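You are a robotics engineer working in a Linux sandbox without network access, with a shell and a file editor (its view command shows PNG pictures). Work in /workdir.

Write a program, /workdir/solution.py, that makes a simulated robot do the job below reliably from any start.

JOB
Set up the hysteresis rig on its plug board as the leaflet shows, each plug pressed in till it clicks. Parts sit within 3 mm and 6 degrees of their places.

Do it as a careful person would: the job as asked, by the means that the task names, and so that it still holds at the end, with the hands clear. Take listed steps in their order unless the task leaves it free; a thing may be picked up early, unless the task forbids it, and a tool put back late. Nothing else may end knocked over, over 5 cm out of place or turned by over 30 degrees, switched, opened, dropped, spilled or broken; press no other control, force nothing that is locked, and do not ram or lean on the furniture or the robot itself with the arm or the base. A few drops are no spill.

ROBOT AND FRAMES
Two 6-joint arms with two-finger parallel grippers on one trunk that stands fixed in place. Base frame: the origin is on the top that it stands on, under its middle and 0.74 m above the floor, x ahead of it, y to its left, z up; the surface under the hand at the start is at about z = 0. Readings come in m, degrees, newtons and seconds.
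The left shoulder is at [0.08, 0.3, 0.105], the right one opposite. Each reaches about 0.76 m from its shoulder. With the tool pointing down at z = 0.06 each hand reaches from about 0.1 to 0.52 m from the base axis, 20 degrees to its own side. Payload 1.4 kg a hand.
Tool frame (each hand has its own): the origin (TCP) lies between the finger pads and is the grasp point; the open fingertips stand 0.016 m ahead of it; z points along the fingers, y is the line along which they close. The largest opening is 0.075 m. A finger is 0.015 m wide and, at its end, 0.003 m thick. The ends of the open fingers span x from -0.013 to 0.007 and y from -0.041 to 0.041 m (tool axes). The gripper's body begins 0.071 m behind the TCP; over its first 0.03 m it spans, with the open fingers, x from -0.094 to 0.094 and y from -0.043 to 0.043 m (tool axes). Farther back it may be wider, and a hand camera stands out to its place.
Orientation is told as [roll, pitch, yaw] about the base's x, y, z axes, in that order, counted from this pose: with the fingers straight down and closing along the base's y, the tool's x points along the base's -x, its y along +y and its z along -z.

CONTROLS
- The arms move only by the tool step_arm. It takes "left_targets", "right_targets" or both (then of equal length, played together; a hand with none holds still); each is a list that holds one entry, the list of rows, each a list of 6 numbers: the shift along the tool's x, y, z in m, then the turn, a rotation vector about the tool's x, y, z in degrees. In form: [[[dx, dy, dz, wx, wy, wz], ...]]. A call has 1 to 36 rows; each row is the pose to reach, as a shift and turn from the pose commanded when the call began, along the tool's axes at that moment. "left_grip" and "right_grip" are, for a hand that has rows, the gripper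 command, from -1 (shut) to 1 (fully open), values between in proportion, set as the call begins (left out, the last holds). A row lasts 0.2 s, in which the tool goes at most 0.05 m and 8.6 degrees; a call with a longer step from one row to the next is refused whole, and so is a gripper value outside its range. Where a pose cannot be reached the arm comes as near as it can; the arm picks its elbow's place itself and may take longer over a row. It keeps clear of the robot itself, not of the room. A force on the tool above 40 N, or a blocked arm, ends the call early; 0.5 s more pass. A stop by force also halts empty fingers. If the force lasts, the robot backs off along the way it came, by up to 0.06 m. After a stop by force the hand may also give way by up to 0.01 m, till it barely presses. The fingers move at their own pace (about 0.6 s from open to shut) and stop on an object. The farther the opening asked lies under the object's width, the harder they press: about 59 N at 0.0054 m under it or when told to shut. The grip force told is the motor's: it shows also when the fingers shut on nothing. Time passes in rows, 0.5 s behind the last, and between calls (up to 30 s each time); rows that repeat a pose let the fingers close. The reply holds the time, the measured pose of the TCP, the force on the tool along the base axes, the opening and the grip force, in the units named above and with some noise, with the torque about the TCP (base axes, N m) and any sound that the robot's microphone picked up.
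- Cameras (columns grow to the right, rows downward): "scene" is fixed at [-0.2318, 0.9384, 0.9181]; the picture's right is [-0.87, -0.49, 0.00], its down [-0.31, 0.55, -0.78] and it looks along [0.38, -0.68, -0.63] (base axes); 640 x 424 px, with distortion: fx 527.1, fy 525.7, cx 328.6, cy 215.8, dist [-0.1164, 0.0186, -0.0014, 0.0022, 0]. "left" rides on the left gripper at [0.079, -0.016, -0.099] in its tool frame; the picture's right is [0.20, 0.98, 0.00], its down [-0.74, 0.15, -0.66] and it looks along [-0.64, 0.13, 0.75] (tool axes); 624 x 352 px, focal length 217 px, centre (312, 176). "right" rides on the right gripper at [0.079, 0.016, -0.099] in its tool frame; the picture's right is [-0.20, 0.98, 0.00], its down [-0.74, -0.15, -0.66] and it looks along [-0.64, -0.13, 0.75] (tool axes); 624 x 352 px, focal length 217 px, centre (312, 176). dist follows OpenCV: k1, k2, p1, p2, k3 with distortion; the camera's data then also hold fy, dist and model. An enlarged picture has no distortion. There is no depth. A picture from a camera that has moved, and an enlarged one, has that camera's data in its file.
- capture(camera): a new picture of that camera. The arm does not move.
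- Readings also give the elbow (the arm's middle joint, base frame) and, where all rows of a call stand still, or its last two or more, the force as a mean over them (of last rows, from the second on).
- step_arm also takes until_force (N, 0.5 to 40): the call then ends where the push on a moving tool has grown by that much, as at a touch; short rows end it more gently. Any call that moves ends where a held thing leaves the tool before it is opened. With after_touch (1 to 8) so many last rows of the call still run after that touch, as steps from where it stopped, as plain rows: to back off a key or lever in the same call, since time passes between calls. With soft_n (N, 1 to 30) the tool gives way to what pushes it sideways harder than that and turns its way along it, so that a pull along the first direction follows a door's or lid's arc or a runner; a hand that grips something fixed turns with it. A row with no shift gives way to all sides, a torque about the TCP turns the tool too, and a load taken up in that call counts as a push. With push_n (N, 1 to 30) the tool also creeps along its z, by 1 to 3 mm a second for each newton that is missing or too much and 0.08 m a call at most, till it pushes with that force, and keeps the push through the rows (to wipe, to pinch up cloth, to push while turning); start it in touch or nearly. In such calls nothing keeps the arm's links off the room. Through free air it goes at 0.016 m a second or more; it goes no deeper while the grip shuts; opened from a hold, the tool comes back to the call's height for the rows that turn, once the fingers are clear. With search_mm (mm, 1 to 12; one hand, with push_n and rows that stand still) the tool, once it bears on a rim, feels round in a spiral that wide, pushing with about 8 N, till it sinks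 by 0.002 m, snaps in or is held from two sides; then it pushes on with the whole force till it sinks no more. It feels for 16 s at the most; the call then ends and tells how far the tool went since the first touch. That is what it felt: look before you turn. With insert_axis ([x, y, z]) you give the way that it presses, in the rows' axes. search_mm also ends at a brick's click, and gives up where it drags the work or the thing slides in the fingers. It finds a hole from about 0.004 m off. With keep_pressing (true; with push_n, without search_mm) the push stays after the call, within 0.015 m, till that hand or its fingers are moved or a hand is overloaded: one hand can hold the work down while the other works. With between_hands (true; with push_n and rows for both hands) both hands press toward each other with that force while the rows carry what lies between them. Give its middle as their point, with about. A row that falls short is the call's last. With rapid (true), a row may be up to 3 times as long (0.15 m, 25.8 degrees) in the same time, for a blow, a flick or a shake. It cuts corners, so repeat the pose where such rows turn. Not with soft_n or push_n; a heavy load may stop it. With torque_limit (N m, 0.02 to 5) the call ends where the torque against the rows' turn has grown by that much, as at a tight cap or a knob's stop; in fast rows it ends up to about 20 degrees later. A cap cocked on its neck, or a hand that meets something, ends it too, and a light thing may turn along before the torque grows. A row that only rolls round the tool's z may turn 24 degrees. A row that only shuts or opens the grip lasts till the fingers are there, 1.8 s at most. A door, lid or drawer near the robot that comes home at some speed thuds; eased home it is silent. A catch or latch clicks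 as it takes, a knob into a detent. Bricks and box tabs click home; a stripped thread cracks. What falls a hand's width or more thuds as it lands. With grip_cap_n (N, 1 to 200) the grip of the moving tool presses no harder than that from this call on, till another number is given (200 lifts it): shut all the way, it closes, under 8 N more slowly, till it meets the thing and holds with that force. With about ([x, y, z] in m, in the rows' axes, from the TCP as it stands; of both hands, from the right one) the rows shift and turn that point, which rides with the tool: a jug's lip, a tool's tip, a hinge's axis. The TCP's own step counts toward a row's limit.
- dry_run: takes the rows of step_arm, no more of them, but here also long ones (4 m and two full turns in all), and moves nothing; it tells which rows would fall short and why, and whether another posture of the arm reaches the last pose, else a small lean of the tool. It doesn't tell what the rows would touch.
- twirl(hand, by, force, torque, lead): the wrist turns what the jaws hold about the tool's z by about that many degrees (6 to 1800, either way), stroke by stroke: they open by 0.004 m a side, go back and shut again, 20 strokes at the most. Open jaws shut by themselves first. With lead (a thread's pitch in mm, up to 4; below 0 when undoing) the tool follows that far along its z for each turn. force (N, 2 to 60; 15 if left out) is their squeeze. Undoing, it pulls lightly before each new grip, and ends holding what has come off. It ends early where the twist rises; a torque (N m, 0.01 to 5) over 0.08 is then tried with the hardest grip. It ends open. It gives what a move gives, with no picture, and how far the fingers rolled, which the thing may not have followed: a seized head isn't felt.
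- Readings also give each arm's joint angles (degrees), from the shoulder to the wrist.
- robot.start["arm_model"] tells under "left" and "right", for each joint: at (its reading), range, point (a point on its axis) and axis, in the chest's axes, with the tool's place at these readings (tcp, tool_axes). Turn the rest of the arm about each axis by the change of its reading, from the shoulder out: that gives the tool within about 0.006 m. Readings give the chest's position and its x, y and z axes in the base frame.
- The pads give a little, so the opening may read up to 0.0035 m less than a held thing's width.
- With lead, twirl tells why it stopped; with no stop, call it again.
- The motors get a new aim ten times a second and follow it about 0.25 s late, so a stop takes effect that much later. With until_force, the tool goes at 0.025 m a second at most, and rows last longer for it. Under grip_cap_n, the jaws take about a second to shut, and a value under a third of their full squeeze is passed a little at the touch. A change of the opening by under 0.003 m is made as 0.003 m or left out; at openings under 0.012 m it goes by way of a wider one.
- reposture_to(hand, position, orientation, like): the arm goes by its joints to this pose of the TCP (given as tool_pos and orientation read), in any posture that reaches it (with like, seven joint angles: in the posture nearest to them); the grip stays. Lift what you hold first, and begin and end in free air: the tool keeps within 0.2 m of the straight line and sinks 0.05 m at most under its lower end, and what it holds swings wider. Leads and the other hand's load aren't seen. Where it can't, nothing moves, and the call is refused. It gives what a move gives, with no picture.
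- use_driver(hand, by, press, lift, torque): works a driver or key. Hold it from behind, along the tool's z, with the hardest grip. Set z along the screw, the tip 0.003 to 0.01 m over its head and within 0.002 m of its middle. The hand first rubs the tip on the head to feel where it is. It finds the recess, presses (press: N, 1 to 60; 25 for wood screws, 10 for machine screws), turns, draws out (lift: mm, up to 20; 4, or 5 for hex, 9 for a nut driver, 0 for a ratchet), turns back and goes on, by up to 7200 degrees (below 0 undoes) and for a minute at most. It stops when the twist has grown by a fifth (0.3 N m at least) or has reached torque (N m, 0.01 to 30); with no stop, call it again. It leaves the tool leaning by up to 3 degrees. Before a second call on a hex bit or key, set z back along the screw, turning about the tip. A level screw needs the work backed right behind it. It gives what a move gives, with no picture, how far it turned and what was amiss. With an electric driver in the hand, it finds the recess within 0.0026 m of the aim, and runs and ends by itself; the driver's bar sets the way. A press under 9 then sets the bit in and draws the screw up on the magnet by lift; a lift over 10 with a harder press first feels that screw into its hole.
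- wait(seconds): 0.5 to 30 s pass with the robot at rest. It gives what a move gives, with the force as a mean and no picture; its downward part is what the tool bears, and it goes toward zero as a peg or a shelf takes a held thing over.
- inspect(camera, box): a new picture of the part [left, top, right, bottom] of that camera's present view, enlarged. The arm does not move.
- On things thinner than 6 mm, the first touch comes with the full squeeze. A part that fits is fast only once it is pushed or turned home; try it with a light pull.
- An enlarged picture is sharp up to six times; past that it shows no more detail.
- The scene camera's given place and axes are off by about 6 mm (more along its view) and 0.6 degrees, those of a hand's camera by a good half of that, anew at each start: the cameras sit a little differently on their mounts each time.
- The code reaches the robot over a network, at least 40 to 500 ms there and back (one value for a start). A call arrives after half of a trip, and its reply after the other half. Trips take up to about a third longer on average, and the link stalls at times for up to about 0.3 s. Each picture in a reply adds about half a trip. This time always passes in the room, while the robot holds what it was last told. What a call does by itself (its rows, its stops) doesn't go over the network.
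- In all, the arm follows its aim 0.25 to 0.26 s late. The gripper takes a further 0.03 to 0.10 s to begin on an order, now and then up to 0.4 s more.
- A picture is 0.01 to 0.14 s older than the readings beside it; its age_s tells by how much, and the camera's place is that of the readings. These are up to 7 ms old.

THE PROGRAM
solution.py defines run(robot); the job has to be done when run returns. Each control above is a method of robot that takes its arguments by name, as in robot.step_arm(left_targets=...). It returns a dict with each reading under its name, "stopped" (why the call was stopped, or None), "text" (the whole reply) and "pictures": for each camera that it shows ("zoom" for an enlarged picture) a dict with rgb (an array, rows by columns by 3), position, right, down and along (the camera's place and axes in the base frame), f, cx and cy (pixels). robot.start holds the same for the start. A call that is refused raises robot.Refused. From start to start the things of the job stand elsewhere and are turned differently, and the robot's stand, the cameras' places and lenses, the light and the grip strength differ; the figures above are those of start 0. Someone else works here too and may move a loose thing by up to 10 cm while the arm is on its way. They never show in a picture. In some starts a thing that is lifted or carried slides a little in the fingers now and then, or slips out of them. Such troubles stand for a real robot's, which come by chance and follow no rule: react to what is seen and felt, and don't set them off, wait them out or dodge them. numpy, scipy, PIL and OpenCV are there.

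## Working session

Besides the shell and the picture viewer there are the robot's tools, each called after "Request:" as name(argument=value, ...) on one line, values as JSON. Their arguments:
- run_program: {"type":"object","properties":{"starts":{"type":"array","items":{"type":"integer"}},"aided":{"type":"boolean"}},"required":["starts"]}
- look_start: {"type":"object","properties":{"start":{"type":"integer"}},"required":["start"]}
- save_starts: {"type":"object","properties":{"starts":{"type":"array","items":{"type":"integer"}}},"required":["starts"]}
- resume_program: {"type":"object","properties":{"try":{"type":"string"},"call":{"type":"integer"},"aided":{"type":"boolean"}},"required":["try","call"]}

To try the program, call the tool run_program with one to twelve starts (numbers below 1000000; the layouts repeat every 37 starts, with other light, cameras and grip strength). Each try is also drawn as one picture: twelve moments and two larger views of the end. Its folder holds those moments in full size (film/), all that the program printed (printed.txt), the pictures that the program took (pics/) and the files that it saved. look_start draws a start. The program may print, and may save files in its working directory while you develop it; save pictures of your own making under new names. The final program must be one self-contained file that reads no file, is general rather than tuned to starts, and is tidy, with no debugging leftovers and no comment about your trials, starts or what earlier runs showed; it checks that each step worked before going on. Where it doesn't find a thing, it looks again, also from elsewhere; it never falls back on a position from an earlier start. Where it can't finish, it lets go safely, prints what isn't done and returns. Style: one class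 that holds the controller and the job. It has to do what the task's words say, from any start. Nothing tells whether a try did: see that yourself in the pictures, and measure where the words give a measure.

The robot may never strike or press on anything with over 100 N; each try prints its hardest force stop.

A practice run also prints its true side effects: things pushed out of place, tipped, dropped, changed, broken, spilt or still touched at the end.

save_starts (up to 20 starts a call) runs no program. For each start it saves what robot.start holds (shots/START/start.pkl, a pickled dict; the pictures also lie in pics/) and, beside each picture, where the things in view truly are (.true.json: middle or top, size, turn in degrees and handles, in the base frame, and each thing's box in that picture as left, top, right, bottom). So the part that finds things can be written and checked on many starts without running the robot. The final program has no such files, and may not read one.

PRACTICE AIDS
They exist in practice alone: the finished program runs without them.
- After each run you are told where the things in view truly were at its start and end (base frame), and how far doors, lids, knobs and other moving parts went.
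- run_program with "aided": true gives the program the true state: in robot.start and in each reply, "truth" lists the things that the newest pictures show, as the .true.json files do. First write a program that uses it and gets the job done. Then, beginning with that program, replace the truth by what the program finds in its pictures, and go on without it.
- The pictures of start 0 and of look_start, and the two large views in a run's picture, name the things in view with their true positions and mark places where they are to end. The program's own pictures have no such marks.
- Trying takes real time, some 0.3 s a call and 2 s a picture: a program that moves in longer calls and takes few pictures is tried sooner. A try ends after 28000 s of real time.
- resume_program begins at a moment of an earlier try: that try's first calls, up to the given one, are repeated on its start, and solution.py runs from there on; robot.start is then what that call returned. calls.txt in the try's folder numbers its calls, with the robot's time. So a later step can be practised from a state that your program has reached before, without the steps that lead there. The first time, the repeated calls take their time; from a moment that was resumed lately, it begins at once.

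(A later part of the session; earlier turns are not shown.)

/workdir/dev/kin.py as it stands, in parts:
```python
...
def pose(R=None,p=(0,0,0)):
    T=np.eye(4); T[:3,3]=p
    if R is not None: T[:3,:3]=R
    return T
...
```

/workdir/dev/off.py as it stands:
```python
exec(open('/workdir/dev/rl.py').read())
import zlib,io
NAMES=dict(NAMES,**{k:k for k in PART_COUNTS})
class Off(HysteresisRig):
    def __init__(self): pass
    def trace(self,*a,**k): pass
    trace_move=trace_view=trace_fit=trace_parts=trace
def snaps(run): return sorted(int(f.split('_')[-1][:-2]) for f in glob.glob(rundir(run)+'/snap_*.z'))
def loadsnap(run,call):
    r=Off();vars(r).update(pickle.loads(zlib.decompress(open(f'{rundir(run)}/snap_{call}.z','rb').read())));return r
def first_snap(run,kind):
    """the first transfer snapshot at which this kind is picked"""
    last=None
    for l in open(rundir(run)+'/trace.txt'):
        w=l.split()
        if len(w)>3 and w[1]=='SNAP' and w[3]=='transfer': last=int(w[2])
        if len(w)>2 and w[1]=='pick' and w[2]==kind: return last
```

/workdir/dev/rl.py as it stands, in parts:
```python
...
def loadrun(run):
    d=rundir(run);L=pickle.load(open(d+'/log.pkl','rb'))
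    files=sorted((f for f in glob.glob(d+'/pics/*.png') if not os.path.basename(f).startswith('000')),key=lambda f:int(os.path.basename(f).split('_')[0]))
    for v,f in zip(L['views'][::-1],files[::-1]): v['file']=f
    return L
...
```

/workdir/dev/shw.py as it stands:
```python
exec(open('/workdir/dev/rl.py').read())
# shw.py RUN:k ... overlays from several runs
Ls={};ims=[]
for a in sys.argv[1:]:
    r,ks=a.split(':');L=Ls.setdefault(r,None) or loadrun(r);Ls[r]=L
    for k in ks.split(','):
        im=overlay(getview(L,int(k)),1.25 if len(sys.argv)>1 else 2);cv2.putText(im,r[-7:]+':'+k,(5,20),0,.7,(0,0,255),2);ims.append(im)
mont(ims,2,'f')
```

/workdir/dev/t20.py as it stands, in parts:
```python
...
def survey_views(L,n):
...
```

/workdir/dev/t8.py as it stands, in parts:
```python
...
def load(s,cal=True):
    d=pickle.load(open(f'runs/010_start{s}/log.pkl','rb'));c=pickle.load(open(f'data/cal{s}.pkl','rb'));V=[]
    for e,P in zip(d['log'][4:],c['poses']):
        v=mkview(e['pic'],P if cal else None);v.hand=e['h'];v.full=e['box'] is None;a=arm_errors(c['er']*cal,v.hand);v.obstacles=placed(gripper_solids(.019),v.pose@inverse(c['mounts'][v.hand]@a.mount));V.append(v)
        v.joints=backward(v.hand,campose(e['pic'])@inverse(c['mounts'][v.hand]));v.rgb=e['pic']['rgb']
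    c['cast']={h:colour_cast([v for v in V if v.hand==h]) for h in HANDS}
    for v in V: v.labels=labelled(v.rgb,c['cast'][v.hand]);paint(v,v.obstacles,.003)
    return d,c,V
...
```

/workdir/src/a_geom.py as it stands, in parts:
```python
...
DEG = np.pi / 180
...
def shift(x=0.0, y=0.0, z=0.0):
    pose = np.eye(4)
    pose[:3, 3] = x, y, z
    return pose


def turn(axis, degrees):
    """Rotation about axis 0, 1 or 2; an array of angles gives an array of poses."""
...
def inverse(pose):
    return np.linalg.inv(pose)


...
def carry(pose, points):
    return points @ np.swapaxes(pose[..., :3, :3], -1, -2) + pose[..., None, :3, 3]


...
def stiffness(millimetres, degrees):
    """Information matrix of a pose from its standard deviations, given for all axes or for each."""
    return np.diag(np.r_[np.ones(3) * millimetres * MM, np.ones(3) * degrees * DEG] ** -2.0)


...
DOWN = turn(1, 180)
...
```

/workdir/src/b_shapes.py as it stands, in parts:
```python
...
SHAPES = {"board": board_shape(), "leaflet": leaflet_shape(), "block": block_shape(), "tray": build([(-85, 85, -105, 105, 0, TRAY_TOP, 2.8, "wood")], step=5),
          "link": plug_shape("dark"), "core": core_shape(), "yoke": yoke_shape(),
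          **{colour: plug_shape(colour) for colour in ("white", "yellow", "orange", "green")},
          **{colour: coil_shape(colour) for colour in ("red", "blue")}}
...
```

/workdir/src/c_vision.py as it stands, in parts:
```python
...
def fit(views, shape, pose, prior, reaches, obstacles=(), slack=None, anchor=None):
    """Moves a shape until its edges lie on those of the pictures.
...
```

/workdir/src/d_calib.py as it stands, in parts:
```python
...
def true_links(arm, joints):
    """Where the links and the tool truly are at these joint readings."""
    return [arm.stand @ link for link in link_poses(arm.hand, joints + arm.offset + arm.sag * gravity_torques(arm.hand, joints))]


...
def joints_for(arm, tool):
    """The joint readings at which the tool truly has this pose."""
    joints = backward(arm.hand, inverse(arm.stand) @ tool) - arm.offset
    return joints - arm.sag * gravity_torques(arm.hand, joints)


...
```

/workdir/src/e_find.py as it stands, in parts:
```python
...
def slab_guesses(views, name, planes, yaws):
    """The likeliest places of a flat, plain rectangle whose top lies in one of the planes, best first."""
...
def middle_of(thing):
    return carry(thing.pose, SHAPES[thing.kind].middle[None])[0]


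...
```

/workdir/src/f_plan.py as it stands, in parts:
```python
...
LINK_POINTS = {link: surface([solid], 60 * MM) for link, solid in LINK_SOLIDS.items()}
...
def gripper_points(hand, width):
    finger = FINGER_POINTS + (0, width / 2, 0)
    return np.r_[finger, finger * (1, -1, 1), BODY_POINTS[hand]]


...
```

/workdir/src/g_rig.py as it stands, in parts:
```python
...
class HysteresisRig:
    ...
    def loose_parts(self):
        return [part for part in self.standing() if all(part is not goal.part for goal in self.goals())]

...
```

```bash
cd /workdir && export OMP_NUM_THREADS=1 && cat > /tmp/m5.py <<'E'
exec(open('/workdir/dev/off.py').read())
r=loadsnap('041_start23',148)
L=r.slabs['leaflet'];print('leaflet',(L[:3,3]*1000).round(),L[:3,2],L[:3,0],'foot',(carry(L,np.array([[0,-.1525,0],[-.212,-.1525,0],[.212,-.1525,0]]))*1000).round())
part=min((p for p in r.loose_parts() if p.kind=='link'),key=lambda p:np.linalg.norm(middle_of(p)[:2]-(.445,-.353)))
print(part.pose)
tool=shift(.445,-.353,.022)@turn(2,-6)@DOWN
J=joints_for(r.arms['right'],tool);print(J)
links=true_links(r.arms['right'],J)
for name,P in (('tool',carry(links[-1],gripper_points('right',.05))),('l3',carry(links[3],LINK_POINTS[3])),('l2',carry(links[2],LINK_POINTS[2]))):
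    q=carry(inverse(L),P);k=np.where(abs(q[:,0])<.23,q[:,2],1).argmin();print(name,(P[k]*1000).round(),(q[k]*1000).round())
for c in snaps('041_start23'):
    r=loadsnap('041_start23',c)
    if 'leaflet' in r.slabs and c in (148,270,347,571,700): L=r.slabs['leaflet'];print(c,(L[:3,3]*1000).round(),L[:3,2].round(2),L[:3,0].round(2))
E
python /tmp/m5.py; grep -o '"name": "hysteresis rig leaflet[^}]*' shots/23/pics/*.true.json | cut -c1-300; python dev/shw.py 041_start23:75,76,199,143
```

```text
leaflet [666. 538. 158.] [-0.86  0.04  0.52] [-0.04 -1.    0.02] foot [[587. 538.  27.]
 [595. 750.  23.]
 [580. 327.  32.]]
[[-0.   -0.15  0.99  0.43]
 [ 0.   -0.99 -0.15 -0.35]
 [ 1.    0.    0.    0.01]
 [ 0.    0.    0.    1.  ]]
[-8.59 39.16 75.22 65.48  0.66  2.4 ]
tool [ 479. -331.   36.] [ 873. -200.   60.]
l3 [ 579. -406.  252.] [949.  37.  82.]
l2 [ 221. -361.  394.] [920. -27. 464.]
148 [666. 538. 158.] [-0.86  0.04  0.52] [-0.04 -1.    0.02]
270 [682. 482. 151.] [-0.87  0.04  0.5 ] [-0.03 -1.    0.02]
347 [680. 481. 151.] [-0.86  0.02  0.51] [-0.02 -1.    0.01]
571 [672. 475. 155.] [-0.87 -0.02  0.5 ] [-0.   -1.   -0.05]
```

```bash
cd /workdir && export OMP_NUM_THREADS=1 && cat > /tmp/m6.py <<'E'
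exec(open('/workdir/dev/off.py').read())
import json
for d in sorted(glob.glob('/workdir/runs/0[34]*_start*')):
    run=d.split('/')[-1]
    if run<'034' or not glob.glob(d+'/log.pkl'): continue
    try: S=pickle.load(open(d+'/log.pkl','rb'))['states']
    except Exception as e: print(run,e);continue
    s=int(run.split('start')[1])%37;t=''
    for f in glob.glob(f'/workdir/shots/{s}/pics/*.true.json'):
        for th in json.load(open(f))['things']:
            if 'leaflet' in th['name']: t=f"truth {np.array(th['centre'])*1000} {th['yaw']}"
    out=[]
    for st in S:
        if 'leaflet' in st['slabs']:
            L=st['slabs']['leaflet'];o=f"{(L[:3,3]*1000).round().astype(int)}y{np.arctan2(L[1,0],L[0,0])/DEG:.0f}t{np.arccos(L[2,2])/DEG:.0f}"
            if o not in out: out.append(o)
    print(run,*out[:3],t)
E
python /tmp/m6.py
```

```text
034_start1 [ 602 -352  135]y-90t60 [ 603 -352  135]y-90t59 [ 603 -352  135]y-90t60 
034_start2 [ 532 -248  136]y-91t60 [ 532 -248  135]y-91t60 
034_start5 [ 585 -214  137]y-88t60 [ 585 -215  136]y-89t60 [ 587 -215  135]y-89t59 
034_start6 [ 605 -136  136]y-94t60 [ 605 -135  136]y-93t60 
035_start0 [ 579 -213  136]y-91t60 
035_start1 [ 600 -352  136]y-90t60 
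035_start3 [ 595 -271  136]y-93t60 
035_start4 [ 569 -207  135]y-89t60 [ 570 -208  135]y-89t59 [ 569 -207  136]y-89t60 
035_start5 [ 585 -214  136]y-89t60 [ 585 -215  136]y-89t61 [ 585 -215  136]y-88t60 
035_start7 [ 588 -181  136]y-89t60 [ 588 -183  136]y-88t60 [ 587 -183  136]y-88t60 
037_start10 [ 608 -222  136]y-87t60 
037_start13 [ 545 -280  136]y-90t60 truth [ 575. -272.  133.] -89.0
037_start15 [ 527 -200  135]y-89t60 [ 526 -200  135]y-89t60 [ 527 -199  135]y-89t60 
037_start18 [ 585 -138  136]y-87t60 
037_start8 [ 604 -188  135]y-90t60 [ 604 -187  136]y-90t60 [ 604 -188  135]y-90t59 
037_start9 [592  -7 137]y-89t61 [592  -6 136]y-89t60 
038_start12 [ 571 -176  135]y-86t60 
038_start14 [ 549 -242  135]y-90t60 [ 548 -242  136]y-90t60 [ 549 -241  136]y-90t60 
038_start16 [ 512 -185  136]y-90t60 truth [ 526. -179.  133.] -90.0
038_start17 [ 563 -261  136]y-90t60 [ 564 -261  136]y-90t60 [ 565 -261  135]y-90t60 truth [ 573. -273.  133.] -92.0
038_start19 [ 532 -231  135]y-91t60 [ 532 -230  135]y-91t60 truth [ 564. -223.  133.] -90.0
038_start20 [ 594 -264  135]y-89t59 
038_start21 [486 -51 136]y-93t61 [486 -54 136]y-93t60 [487 -53 135]y-93t60 
038_start22 [541 -68 136]y-88t60 [541 -69 136]y-88t60 [541 -69 135]y-88t60 
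038_start24 [ 558 -215  136]y-89t61 [ 558 -216  136]y-89t60 truth [ 563. -224.  133.] -91.0
040_start14 [ 549 -242  135]y-90t60 [ 548 -241  136]y-90t60 
041_start11 [ 602 -159  136]y-92t60 
041_start15 [ 526 -199  136]y-89t60 [ 527 -199  135]y-89t60 [ 527 -200  135]y-89t60 
041_start17 [ 564 -261  136]y-90t60 truth [ 573. -273.  133.] -92.0
041_start23 [666 538 158]y-92t59 [682 482 151]y-92t60 [680 481 151]y-91t59 
041_start4 [ 569 -208  135]y-89t59 [ 570 -208  135]y-89t59 [ 568 -207  136]y-89t60 
041_start5 [ 585 -214  136]y-89t60 
041_start7 [ 586 -183  137]y-88t60 [ 587 -182  136]y-88t60 
041_start8 [ 604 -187  136]y-90t60 [ 604 -187  135]y-90t60 [ 605 -188  135]y-90t59 
```

View /workdir/viz/f.png

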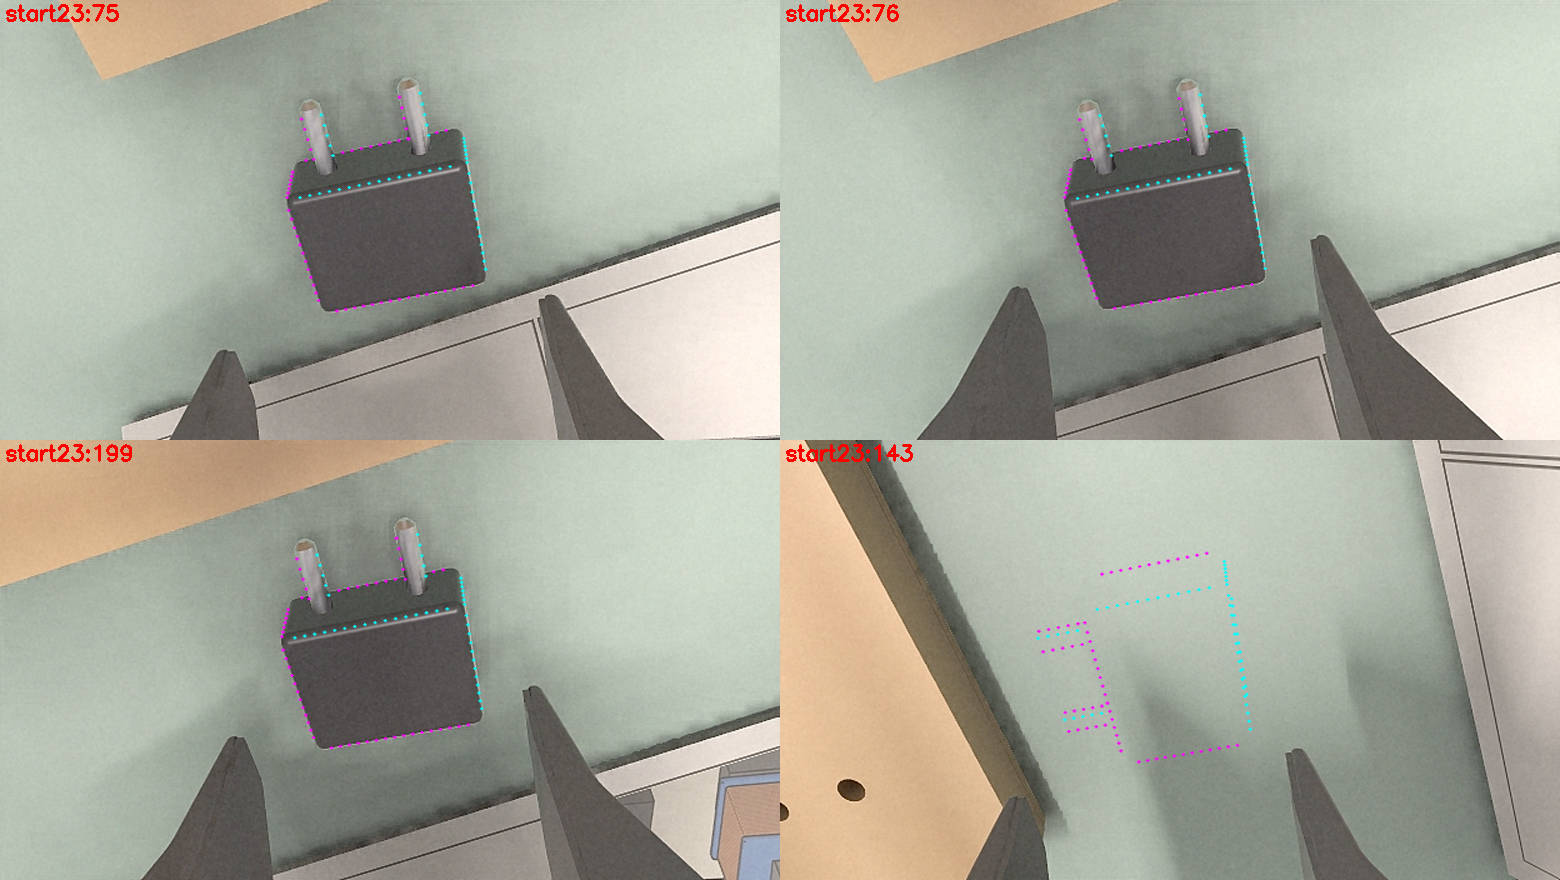

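```bash
cd /workdir && cat dev/t20.py dev/rl.py
```

```text
exec(open('/workdir/dev/rl.py').read())
# t20.py RUN n: redo the n-th 'parts' search of a run offline
def survey_views(L,n):
    ks=[i for i,s in enumerate(L['states']) if s['tag']=='parts'];k=ks[n];st=L['states'][k]
    j=k
    while j>0 and L['states'][j-1]['tag']=='parts': j-=1
    first=L['states'][j-1]['views'] if j else 0
    views=[]
    for i in range(first,st['views']):
        v=getview(L,i);v.index=i;arm=arm_errors(st['errors'],v.hand);tool=true_tool(arm,v.joints);v.pose=tool@st['mounts'][v.hand]@arm.mount;v.obstacles=placed(v.carried,tool);paint(v,v.obstacles,3*MM);views.append(v)
    prev=L['states'][j-1] if j else None
    return views,st,prev
if __name__=='__main__' and len(sys.argv)>2:
    L=loadrun(sys.argv[1]);views,st,prev=survey_views(L,int(sys.argv[2]));slabs=st['slabs']
    known=[Record(**p) for p in st['parts'] if p['goal'] is not None or p['held']]
    former=[Record(**p) for p in prev['parts'] if p['goal'] is None and not p['held']] if prev else []
    t=time.time();col=colour_map(views,slabs,known);found=find_parts(views,col,slabs,known,former,np.random.default_rng(0))
    print(len(views),round(time.time()-t),*(f"{p.kind}{'^'*bool(p.on)}:{p.merit:.2f}{(middle_of(p)*1000).round().astype(int)}" for p in found))
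# run-log helpers: load(run) -> log with views (rgb, pose, fits)
exec(open('/workdir/dev/lib.py').read())
def rundir(run): return sorted(glob.glob(f'/workdir/runs/{run}*'))[0] if not os.path.isdir(f'/workdir/runs/{run}') else f'/workdir/runs/{run}'
def loadrun(run):
    d=rundir(run);L=pickle.load(open(d+'/log.pkl','rb'))
    files=sorted((f for f in glob.glob(d+'/pics/*.png') if not os.path.basename(f).startswith('000')),key=lambda f:int(os.path.basename(f).split('_')[0]))
    for v,f in zip(L['views'][::-1],files[::-1]): v['file']=f
    return L
def getview(L,k):
    e=L['views'][k];rgb=cv2.imread(e['file'])[...,::-1].copy();st=next((s for s in L['states'] if s['cast'].get(e['hand']) is not None),None)
    v=Record(hand=e['hand'],joints=e['joints'],rgb=rgb,f=e['f'],centre=e['centre'],whole=e['whole'],pose=e['pose'],image=cv2.GaussianBlur(rgb,(0,0),.6),blurred=cv2.GaussianBlur(rgb,(0,0),1.8),carried=gripper_solids(e['width']),tool=e['tool'],fits=e['fits'],width=e['width'])
    v.obstacles=placed(v.carried,e['tool']);v.labels=labelled(rgb,st['cast'][e['hand']] if st else np.ones(3));paint(v,v.obstacles,MM)
    v.pale=np.where(v.labels==LABEL['dark'],labelled(rgb,st['cast'][e['hand']] if st else np.ones(3),2),v.labels)
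    for f in v.fits: f['solids']=[convex(c) for c in f['obstacles']]
    return v
def overlay(v,S=2,gamma=.7):
    im=cv2.resize((255*(v.rgb[...,::-1]/255.)**gamma).astype('u1'),None,fx=S,fy=S,interpolation=cv2.INTER_CUBIC)
    for fi in v.fits:
        f=features(v,SHAPES[fi['kind']],fi['pose'],fi['solids']+v.obstacles);px,_=project(v,carry(inverse(v.pose)@fi['pose'],f.point))
        for p,k in zip(px,f.kind): cv2.circle(im,tuple(np.round(((p+.5)*S-.5)*16).astype(int)),16,[(255,0,255),(255,255,0),(0,255,0),(0,0,255)][int(k)],-1,cv2.LINE_AA,4)
    return im
```

```bash
cd /workdir && export OMP_NUM_THREADS=1 && cat > /tmp/m7.py <<'E'
exec(open('/workdir/dev/t20.py').read().split("if __name__")[0])
for run in sys.argv[1:]:
    L=loadrun(run);views,st,prev=survey_views(L,0);wholes=[v for v in views if v.whole]
    leaning = [shift(x=x) @ turn(2, -90) @ turn(0, 60) @ shift(y=0.1525) for x in np.arange(0.38, 0.6, 0.015)]
    out=[];t=time.time()
    for g in slab_guesses(wholes,'leaflet',leaning,[0])[:5]:
        f=fit(wholes, SHAPES["leaflet"], g, stiffness(20, 2), (20, 12, 6, 3, 2))
        out.append(f"{(g[:2,3]*1000).round().astype(int)}->{(f.pose[:3,3]*1000).round().astype(int)} s{f.score:.2f} n{f.count:.0f}")
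    print(run[-7:],*out,f'{time.time()-t:.0f}s',sep=' | ',flush=True)
E
python /tmp/m7.py 041_start23 041_start4 041_start5 041_start7 041_start8 041_start11 041_start15 041_start17 037_start9 037_start10 037_start13 037_start18 038_start21 038_start22 038_start16 035_start1
```

```text
start23 | [669 540]->[661 536 160] s0.01 n1235 | [654 337]->[651 338 141] s0.00 n1398 | [639 169]->[635 175 130] s0.03 n1313 | [ 542 -223]->[ 547 -228  136] s0.36 n1418 | [542 -20]->[542 -19 135] s0.17 n1287 | 1s
_start4 | [ 564 -209]->[ 569 -208  135] s0.41 n1329 | [669 323]->[664 321 142] s0.00 n1173 | [669 484]->[666 486 138] s0.00 n1222 | [452  -6]->[451  -7 126] s0.05 n1504 | 1s
_start5 | [ 579 -209]->[ 585 -214  136] s0.47 n1419 | [669 358]->[662 360 148] s0.00 n1334 | [669 512]->[666 501 138] s0.00 n1395 | [ 459 -209]->[ 461 -213  136] s0.06 n1655 | 1s
_start7 | [ 591 -181]->[ 586 -183  137] s0.48 n1466 | [669 337]->[657 340 122] s0.00 n1477 | [ 474 -132]->[ 476 -132  138] s0.10 n1564 | [669 505]->[653 494 127] s0.00 n1384 | 1s
_start8 | [ 606 -188]->[ 604 -187  136] s0.44 n1414 | [669 393]->[662 397 137] s0.00 n1405 | [ 489 -118]->[ 489 -121  139] s0.08 n1500 | [639 512]->[635 500 126] s0.00 n1465 | 1s
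start11 | [ 606 -160]->[ 602 -159  136] s0.49 n1407 | [669 365]->[663 366 139] s0.00 n1431 | [669 498]->[658 492 139] s0.00 n1359 | [ 474 -153]->[ 476 -154  134] s0.07 n1616 | [467  -6]->[468   0 129] s0.05 n1615 | 1s
start15 | [ 527 -195]->[ 526 -199  136] s0.36 n1447 | [ 647 -195]->[ 646 -195  120] s0.17 n1386 | [669 393]->[668 390 148] s0.00 n1307 | [ 669 -412]->[ 665 -407  137] s0.07 n1328 | 1s
start17 | [ 561 -258]->[ 564 -261  136] s0.41 n1528 | [669 512]->[656 501 136] s0.00 n1438 | [669 281]->[667 284 130] s0.00 n1474 | [669 -27]->[669 -25 135] s0.07 n1352 | 1s
_start9 | [591  -6]->[592  -7 137] s0.49 n1205 | [669 526]->[655 509 137] s0.00 n1283 | [ 669 -517]->[ 666 -511  132] s0.00 n1360 | [474 -69]->[476 -68 139] s0.06 n1445 | [452 106]->[455 108 125] s0.03 n1594 | 1s
start10 | [ 606 -216]->[ 608 -222  136] s0.43 n1462 | [669 288]->[659 290 127] s0.00 n1427 | [669 540]->[641 532 130] s0.00 n1449 | [654 414]->[639 412 129] s0.00 n1548 | 1s
start13 | [ 546 -279]->[ 545 -280  136] s0.41 n1448 | [ 666 -321]->[ 670 -321  131] s0.11 n1346 | [669 253]->[684 256 148] s0.00 n1236 | [669  -6]->[678  -3 132] s0.06 n1182 | [669 512]->[662 506 158] s0.00 n1301 | 2s
start18 | [ 591 -139]->[ 585 -138  136] s0.40 n1390 | [669 386]->[681 399 129] s0.00 n1309 | [ 459 -139]->[ 458 -138  136] s0.07 n1559 | [452   1]->[452  -1 128] s0.06 n1583 | 1s
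start21 | [486 -55]->[486 -51 136] s0.37 n1464 | [ 669 -538]->[ 689 -545  132] s0.04 n1238 | [669 400]->[664 397 154] s0.02 n1358 | [621   8]->[624   8 128] s0.13 n1288 | [ 624 -209]->[ 636 -204  134] s0.08 n1320 | 1s
start22 | [534 -69]->[541 -68 136] s0.48 n1385 | [666 -27]->[672 -28 126] s0.12 n1343 | [669 526]->[697 521 150] s0.01 n1347 | [ 669 -503]->[ 668 -507  133] s0.03 n1344 | [624 407]->[620 389 155] s0.01 n1438 | 2s
start16 | [ 516 -181]->[ 512 -185  136] s0.37 n1583 | [669 512]->[668 505 165] s0.02 n1329 | [ 647 -181]->[ 644 -181  124] s0.14 n1477 | [ 669 -538]->[ 685 -544  131] s0.05 n1438 | [ 669 -412]->[ 682 -413  131] s0.06 n1480 | 2s
_start1 | [ 594 -349]->[ 600 -352  136] s0.42 n1579 | [669 197]->[663 198 137] s0.00 n1400 | [669 512]->[661 498 131] s0.00 n1400 | [ 474 -293]->[ 475 -295  133] s0.06 n1711 | 2s
```

```bash
cd /workdir && awk '$1>=749 && $1<=1175' runs/041_start7/trace.txt | grep -v "pict\|  move\|check\|SNAP" | cut -c1-170 | grep -v "fit .* board" | head -90
```

```text
749 pick yellow hand=right cost=3.65 tool=[223 -54  22] z[ 0.5  0.5 -0.7] x[-0.5 -0.5 -0.7] width=0.018 gap=0.007 on=None
754  fit 142  yellow 0.77 n34 c1.00 [ 2.9 -3.   0.   0.2  0.1 -2.1]
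755  fit 143  yellow 0.61 n32 c0.50 [ 0.6  0.1  0.1  0.1  0.  -1. ]
758  fit 144  yellow 0.56 n32 c0.86 [ 1.2  1.8  0.5  0.2  0.1 -1. ]
762  fit 145 held(0.09) yellow 0.28 n21 c1.00 [ 0.2 -0.6 -0.7 -0.1  0.1  0. ]
762 place yellow cost=8.17 on=None goal=False pose=[198 -43  18] z[-0.8 -0.6  0. ] x[ 0.6 -0.8  0. ] tool=[182 -56  23] z[ 0.5  0.5 -0.7] x[-0.5 -0.4 -0.7]
770  fit 146 held(0.12) yellow 0.39 n27 c1.00 [-0.9 -1.  -1.4 -6.9  8.1  0.1]
770 TROUBLE the yellow resistor plug has slid in the fingers
854 parts link^:0.85[407 145  40] link^:0.72[404 -39  40] link^:0.74[315 114  40] link^:0.77[313  54  40] link^:0.79[313  -6  40] white^:0.51[407 193  40] yellow:0.78[   
854 place yellow cost=3.52 on=board goal=True pose=[315 174  26] z[0. 0. 1.] x[0. 1. 0.] tool=[310 174  47] z[ 0.6 -0.  -0.8] x[ 0.8 -0.   0.6]
879  fit 201 held(-0.04) yellow 0.55 n26 c0.83 [-0.  -0.2  0.1  0.   0.  -0.1]
882  fit 202 held(0.05) yellow 0.48 n27 c0.83 [ 0.2 -0.2  0.1 -0.   0.   0.1]
882 line up distance=2.57 angle=0.508
884  fit 203 held(-0.11) yellow 0.57 n27 c0.83 [-0.1 -0.2  0.   0.  -0.  -0.1]
884 line up distance=0.373 angle=0.233
888 feel height=7 lag=5.74
890  fit 204 held(-0.00) yellow 0.53 n27 c0.83 [-0.1 -0.2  0.1 -0.   0.  -0.1]
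890 miss aimed=[0. 0. 0.] at=[ 0.4  0.5 -0. ] off=[-0.1 -1.   0.1]
896 feel height=7 lag=5.99
898  fit 205 held(-0.04) yellow 0.55 n27 c0.83 [ 0.  -0.2  0.1 -0.   0.  -0.2]
898 miss aimed=[-0.  -0.9  0.1] at=[-0.1 -0.8  0.1] off=[-0.1 -0.9  0.1]
904 feel height=7 lag=5.89
906  fit 206 held(-0.03) yellow 0.55 n26 c0.83 [-0.  -0.2  0.1  0.   0.  -0.1]
906 miss aimed=[-0.   1.6  0. ] at=[0.3 1.9 0.2] off=[-0.1 -1.2 -0. ]
912 feel height=7 lag=5.96
913  fit 207 held(-0.07) yellow 0.55 n27 c1.00 [ 0.  -0.2  0.1 -0.   0.  -0.2]
913 miss aimed=[ 0.1 -2.  -0.2] at=[-0.4 -1.5 -0.3] off=[ 0.  -1.   0.3]
919 feel height=7 lag=5.97
921  fit 208 held(-0.02) yellow 0.55 n27 c1.00 [-0.  -0.2  0.1 -0.   0.  -0.2]
921 miss aimed=[-0.6  0.7 -0.2] at=[ 0.   0.6 -0.1] off=[ 0.1 -1.2  0.2]
927 feel height=7 lag=5.85
929  fit 209 held(-0.03) yellow 0.56 n26 c1.00 [-0.  -0.2  0.1  0.   0.  -0.1]
929 miss aimed=[ 0.3 -2.8  0.1] at=[ 0.8 -2.8  0.1] off=[ 0.1 -1.4 -0. ]
931  fit 210 held(-0.33) yellow 0.60 n27 c1.00 [ 0.1 -0.2 -0.   0.   0.  -0.1]
934  fit 211 held(-0.08) yellow 0.59 n27 c0.83 [-0.  -0.2  0.   0.   0.  -0.1]
934 line up distance=0.905 angle=0.0782
938 feel height=7 lag=6.38
940  fit 212 held(0.01) yellow 0.53 n27 c1.00 [-0.  -0.2  0.1 -0.   0.1 -0.1]
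940 miss aimed=[-0.1  2.8 -0. ] at=[0.6 2.3 0. ] off=[ 0.3 -1.4 -0.1]
945 feel height=7 lag=6.67
947  fit 213 held(-0.07) yellow 0.59 n27 c0.83 [-0.  -0.2  0.   0.   0.  -0.2]
947 miss aimed=[-1.2 -0.2  0. ] at=[-2.4 -0.3 -0.2] off=[ 0.3 -1.   0.1]
953 feel height=7 lag=6.63
955  fit 214 held(-0.00) yellow 0.57 n27 c1.00 [-0.  -0.2  0.1  0.   0.  -0.1]
955 miss aimed=[ 1.4 -0.5  0.1] at=[ 1.1 -0.4  0. ] off=[ 0.3 -1.4  0.1]
961 feel height=7 lag=6.4
962  fit 215 held(-0.06) yellow 0.59 n26 c1.00 [ 0.  -0.3  0.   0.   0.  -0.1]
962 miss aimed=[-0.3 -3.4  0.1] at=[ 0.1 -3.   0.1] off=[ 0.4 -1.1 -0.1]
968 feel height=7 lag=6.55
970  fit 216 held(-0.06) yellow 0.59 n27 c1.00 [-0.  -0.3  0.   0.   0.  -0.1]
970 miss aimed=[0.  3.7 0. ] at=[ 0.4  3.2 -0.1] off=[ 0.5 -1.3  0.3]
976 feel height=7 lag=6.4
978  fit 217 held(-0.10) yellow 0.60 n27 c1.00 [-0.  -0.2  0.   0.   0.  -0.2]
978 miss aimed=[-1.2  1.1 -0. ] at=[-1.4  0.1 -0.2] off=[ 0.5 -1.4 -0.1]
980 REFUSED yellow lag=-2.77
982 place yellow cost=12 on=None goal=False pose=[354 189  44] z[-0.8 -0.6  0. ] x[ 0.6 -0.8  0. ] tool=[337 178  49] z[ 0.7  0.5 -0.6] x[-0.5 -0.3 -0.8]
1006  fit 218 held(-0.09) yellow 0.43 n27 c0.83 [-0.2  0.3 -0.1  0.  -0.  -0. ]
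1014 pick yellow hand=right cost=7.94 tool=[335 176  50] z[ 0.7  0.4 -0.6] x[-0.5 -0.3 -0.8] width=0.018 gap=0.007 on=None
1021  fit 219  yellow 0.68 n32 c0.79 [-1.2  1.5  0.8  0.1  0.1  5.5]
1023  fit 220  yellow 0.55 n25 c0.36 [0.4 0.  0.6 0.2 0.2 0.3]
1026  fit 221  yellow 0.47 n36 c0.29 [-0.3 -0.   1.3  0.2  0.2  0.4]
1030  fit 222 held(0.19) yellow 0.59 n21 c0.83 [ 0.1  0.5  2.2  6.4 -7.7 -0.1]
1030 place yellow cost=13 on=None goal=False pose=[183   3  18] z[ 0.1 -1.   0. ] x[1.  0.1 0. ] tool=[186 -20  22] z[-0.1  0.7 -0.7] x[ 0.1 -0.7 -0.7]
1055  fit 223 held(-0.01) yellow 0.64 n20 c0.83 [-0.3 -0.  -0.   0.  -0.  -0. ]
1063 pick yellow hand=right cost=10.3 tool=[185 -20  24] z[-0.1  0.8 -0.6] x[ 0.1 -0.6 -0.8] width=0.018 gap=0.007 on=None
1088  fit 224  yellow 0.54 n32 c1.00 [ 1.9  3.4 -0.4  0.1  0.4 -3.6]
1090  fit 225  yellow 0.58 n32 c0.93 [-1.7 -2.9  0.2 -0.1  0.3  0.6]
1094  fit 226  yellow 0.46 n36 c0.79 [ 0.7  3.9  0.5 -0.   0.1 -1.6]
1097  fit 227 held(0.16) yellow 0.43 n25 c1.00 [ 0.1 -1.2 -2.7 -5.8 -0.4 -0. ]
1097 place yellow cost=7.15 on=board goal=True pose=[312 172  26] z[0. 0. 1.] x[0. 1. 0.] tool=[305 172  52] z[ 0.5 -0.  -0.8] x[ 0.8 -0.   0.5]
1103  fit 228 held(0.35) yellow 0.58 n27 c0.83 [-0.3 -0.3  3.1  0.   0.9 -0. ]
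1106  fit 229 held(-0.02) yellow 0.61 n27 c0.83 [ 0.  -0.2 -0.   0.  -0.  -0. ]
1106 line up distance=2.21 angle=0.355
1108  fit 230 held(-0.02) yellow 0.62 n27 c0.83 [-0.  -0.2 -0.   0.  -0.  -0. ]
1108 line up distance=0.534 angle=0.0426
1112 feel height=7 lag=6.12
1114  fit 231 held(-0.02) yellow 0.62 n26 c0.83 [ 0.  -0.2  0.   0.  -0.  -0. ]
1114 miss aimed=[0. 0. 0.] at=[ 0.1 -1.1 -0. ] off=[ 0.6 -1.1  0.1]
1119 feel height=7 lag=6.55
1121  fit 232 held(-0.00) yellow 0.61 n27 c0.83 [-0.  -0.2  0.   0.   0.  -0. ]
1121 miss aimed=[-0.   0.7  0.1] at=[ 0.5 -0.   0.1] off=[ 0.6 -1.4 -0.2]
1127 feel height=7 lag=6.59
1129  fit 233 held(-0.01) yellow 0.61 n27 c0.83 [-0.  -0.2  0.   0.   0.  -0.1]
1129 miss aimed=[-0.2  1.4  0. ] at=[ 0.3 -0.8 -0.2] off=[ 0.5 -1.6  0. ]
1134 feel height=7 lag=3.12
1147 press depth=36 clicked=False force=[ 0.4  3.7 28.7] off=[ -4.8  -2.9 -13.8  -0.9   1.5   0.3]
1152 placed yellow on=board goal=False clicked=False miss=[ 0.  0.  0.  0.  0. -0.]
1152 poke yellow hand=left tool=[311 172  70] z[-0. -0. -1.] x[ 0.7  0.7 -0. ]
1165  fit 234  yellow 0.56 n65 c0.67 [ 1.5 -0.5  1.6  0.8  0.8  0.3]
1171 press depth=12 clicked=True force=[-2.4 -0.6 15.9] off=[-2.3 -1.6 -0.3 -0.4  0.5 -0.3]
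```

```bash
cd /workdir && export OMP_NUM_THREADS=1 && python dev/shw.py 041_start7:142,144,145,146,203,204
```

```text
(no output)
```

View /workdir/viz/f.png

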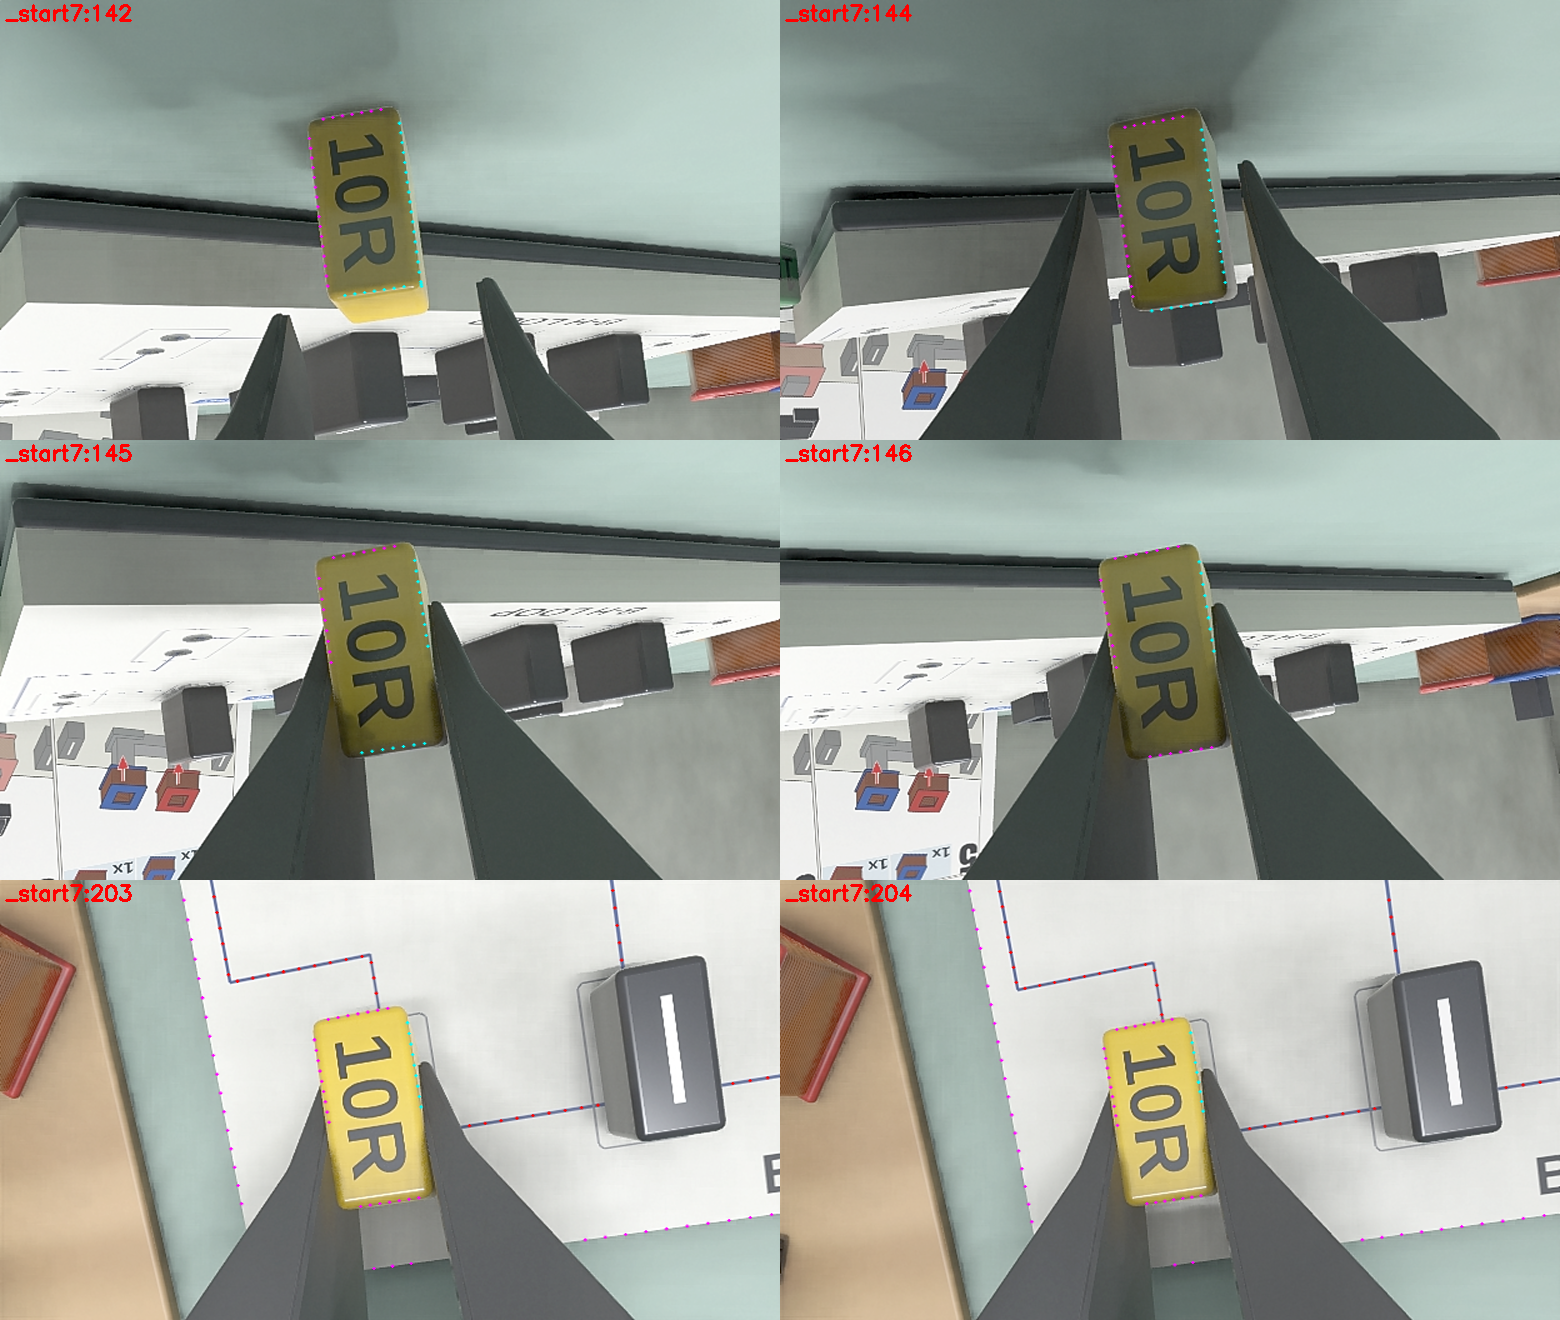

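```bash
cd /workdir && cat > /tmp/m8.py <<'E'
import re,glob,numpy as np
n=0
for f in sorted(glob.glob('/workdir/runs/0[34]*_start*/trace.txt')):
    run=f.split('/')[-2]
    if run<'035': continue
    first=False;out=[]
    for l in open(f):
        if ' pick ' in l: first=True
        m=re.search(r'fit (\d+) held\((.*?)\) (\w+) (\S+) n(\d+) c(\S+) \[(.*)\]',l)
        if m:
            n+=1;d=np.array(m[7].split(),float);a,b=np.linalg.norm(d[:3]),np.linalg.norm(d[3:])
            if float(m[2])>.12 or a>2.2 or b>3: out.append(f"{m[1]}{'F'*first} {m[3]} d{m[2]} s{m[4]} n{m[5]} {a:.1f}mm {b:.0f}°")
            first=False
    if out: print(run,*out,sep=' | ')
print(n)
E
python /tmp/m8.py
```

```text
035_start0 | 88 link d0.20 s0.84 n54 4.0mm 0° | 119F white d0.13 s0.65 n66 2.4mm 6° | 152 orange d0.14 s0.75 n45 0.5mm 1°
035_start1 | 88 link d0.13 s0.67 n57 1.8mm 1° | 117 orange d0.17 s0.78 n54 1.5mm 3° | 162 red d0.26 s0.50 n81 2.9mm 7°
035_start3 | 196 blue d0.02 s0.52 n125 2.6mm 0°
035_start4 | 140 link d0.21 s0.75 n56 3.6mm 3° | 151 link d0.13 s0.76 n39 1.2mm 4°
035_start5 | 63F link d0.13 s0.56 n69 1.8mm 1°
037_start10 | 115F orange d0.18 s0.59 n55 1.3mm 5° | 121F yellow d0.12 s0.59 n55 1.6mm 5° | 154F red d0.21 s0.49 n85 3.4mm 7°
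037_start15 | 58 link d0.13 s0.62 n72 2.5mm 4° | 80F link d0.15 s0.65 n57 0.5mm 3° | 403F red d0.19 s0.61 n78 2.4mm 6° | 404 red d0.13 s0.44 n131 2.7mm 7°
037_start8 | 114 link d0.19 s0.64 n81 3.8mm 1° | 157 yellow d0.14 s0.68 n58 1.1mm 2° | 165 core d0.39 s0.75 n73 7.4mm 2°
037_start9 | 177F yellow d0.19 s0.57 n56 2.2mm 3° | 208 green d0.13 s0.63 n46 1.3mm 5° | 222 red d0.06 s0.49 n140 2.8mm 1°
038_start12 | 64F link d0.17 s0.61 n66 1.5mm 5° | 65 link d0.08 s0.56 n68 2.3mm 0° | 158 green d-0.12 s0.72 n32 2.4mm 0°
038_start16 | 138F red d0.24 s0.64 n86 3.2mm 6°
038_start17 | 108F white d0.13 s0.74 n57 1.7mm 4° | 128F orange d0.12 s0.73 n62 2.3mm 4°
038_start19 | 132F white d0.16 s0.48 n57 1.5mm 1° | 155 white d0.36 s0.64 n31 13.8mm 3° | 235F yellow d0.12 s0.61 n56 2.0mm 5°
038_start20 | 112F yellow d0.22 s0.60 n53 1.4mm 3° | 139F core d0.10 s0.63 n72 2.7mm 1°
038_start21 | 184F yellow d0.18 s0.77 n49 3.5mm 4° | 189F yellow d0.16 s0.62 n31 1.7mm 9° | 190 yellow d0.17 s0.72 n27 3.3mm 11° | 251F orange d0.25 s0.71 n40 2.2mm 2°
038_start22 | 133F yellow d0.21 s0.51 n54 3.5mm 1° | 153F orange d0.13 s0.64 n39 1.6mm 2° | 161F green d0.18 s0.63 n54 3.0mm 3° | 220 green d0.13 s0.51 n54 2.0mm 1° | 353F red d0.23 s0.50 n87 3.3mm 7°
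038_start24 | 110 orange d0.14 s0.63 n51 0.7mm 2° | 115F green d0.12 s0.59 n54 0.7mm 4° | 116 green d0.14 s0.56 n61 2.3mm 2° | 134 white d0.13 s0.55 n39 0.8mm 2°
040_start14 | 146 core d0.25 s0.72 n72 6.6mm 1°
041_start11 | 111F white d0.15 s0.56 n56 2.0mm 4° | 124 yellow d0.22 s0.70 n40 0.6mm 5° | 162F red d0.20 s0.56 n89 2.7mm 6° | 179 blue d0.22 s0.53 n130 4.9mm 2° | 184 blue d0.06 s0.44 n133 2.6mm 1°
041_start15 | 282 core d0.46 s0.75 n188 7.1mm 2° | 357 blue d0.03 s0.51 n128 2.6mm 0°
041_start17 | 70 link d0.14 s0.71 n54 3.1mm 1° | 114 white d0.42 s0.57 n65 5.5mm 3° | 119F yellow d0.14 s0.62 n53 1.3mm 2° | 163 red d0.11 s0.45 n126 2.4mm 0°
041_start23 | 67 link d0.14 s0.61 n73 2.1mm 1° | 373 orange d0.22 s0.64 n40 4.4mm 1°
041_start4 | 227 white d0.14 s0.66 n61 1.6mm 5° | 240F yellow d0.02 s0.66 n31 2.3mm 0°
041_start5 | 96 link d0.21 s0.62 n86 2.3mm 2° | 125 yellow d0.18 s0.52 n17 3.6mm 4°
041_start7 | 76 link d0.13 s0.61 n79 1.6mm 6° | 146 yellow d0.12 s0.39 n27 1.9mm 11° | 222F yellow d0.19 s0.59 n21 2.3mm 10° | 227F yellow d0.16 s0.43 n25 3.0mm 6° | 228 yellow d0.35 s0.58 n27 3.1mm 1° | 280 red d0.12 s0.49 n103 2.7mm 7° | 282 red d0.15 s0.53 n113 2.3mm 7° | 299 yoke d0.15 s0.79 n61 2.4mm 3°
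041_start8 | 122 orange d0.53 s0.72 n59 5.7mm 2° | 233 core d0.19 s0.64 n76 4.3mm 2°
2016
```

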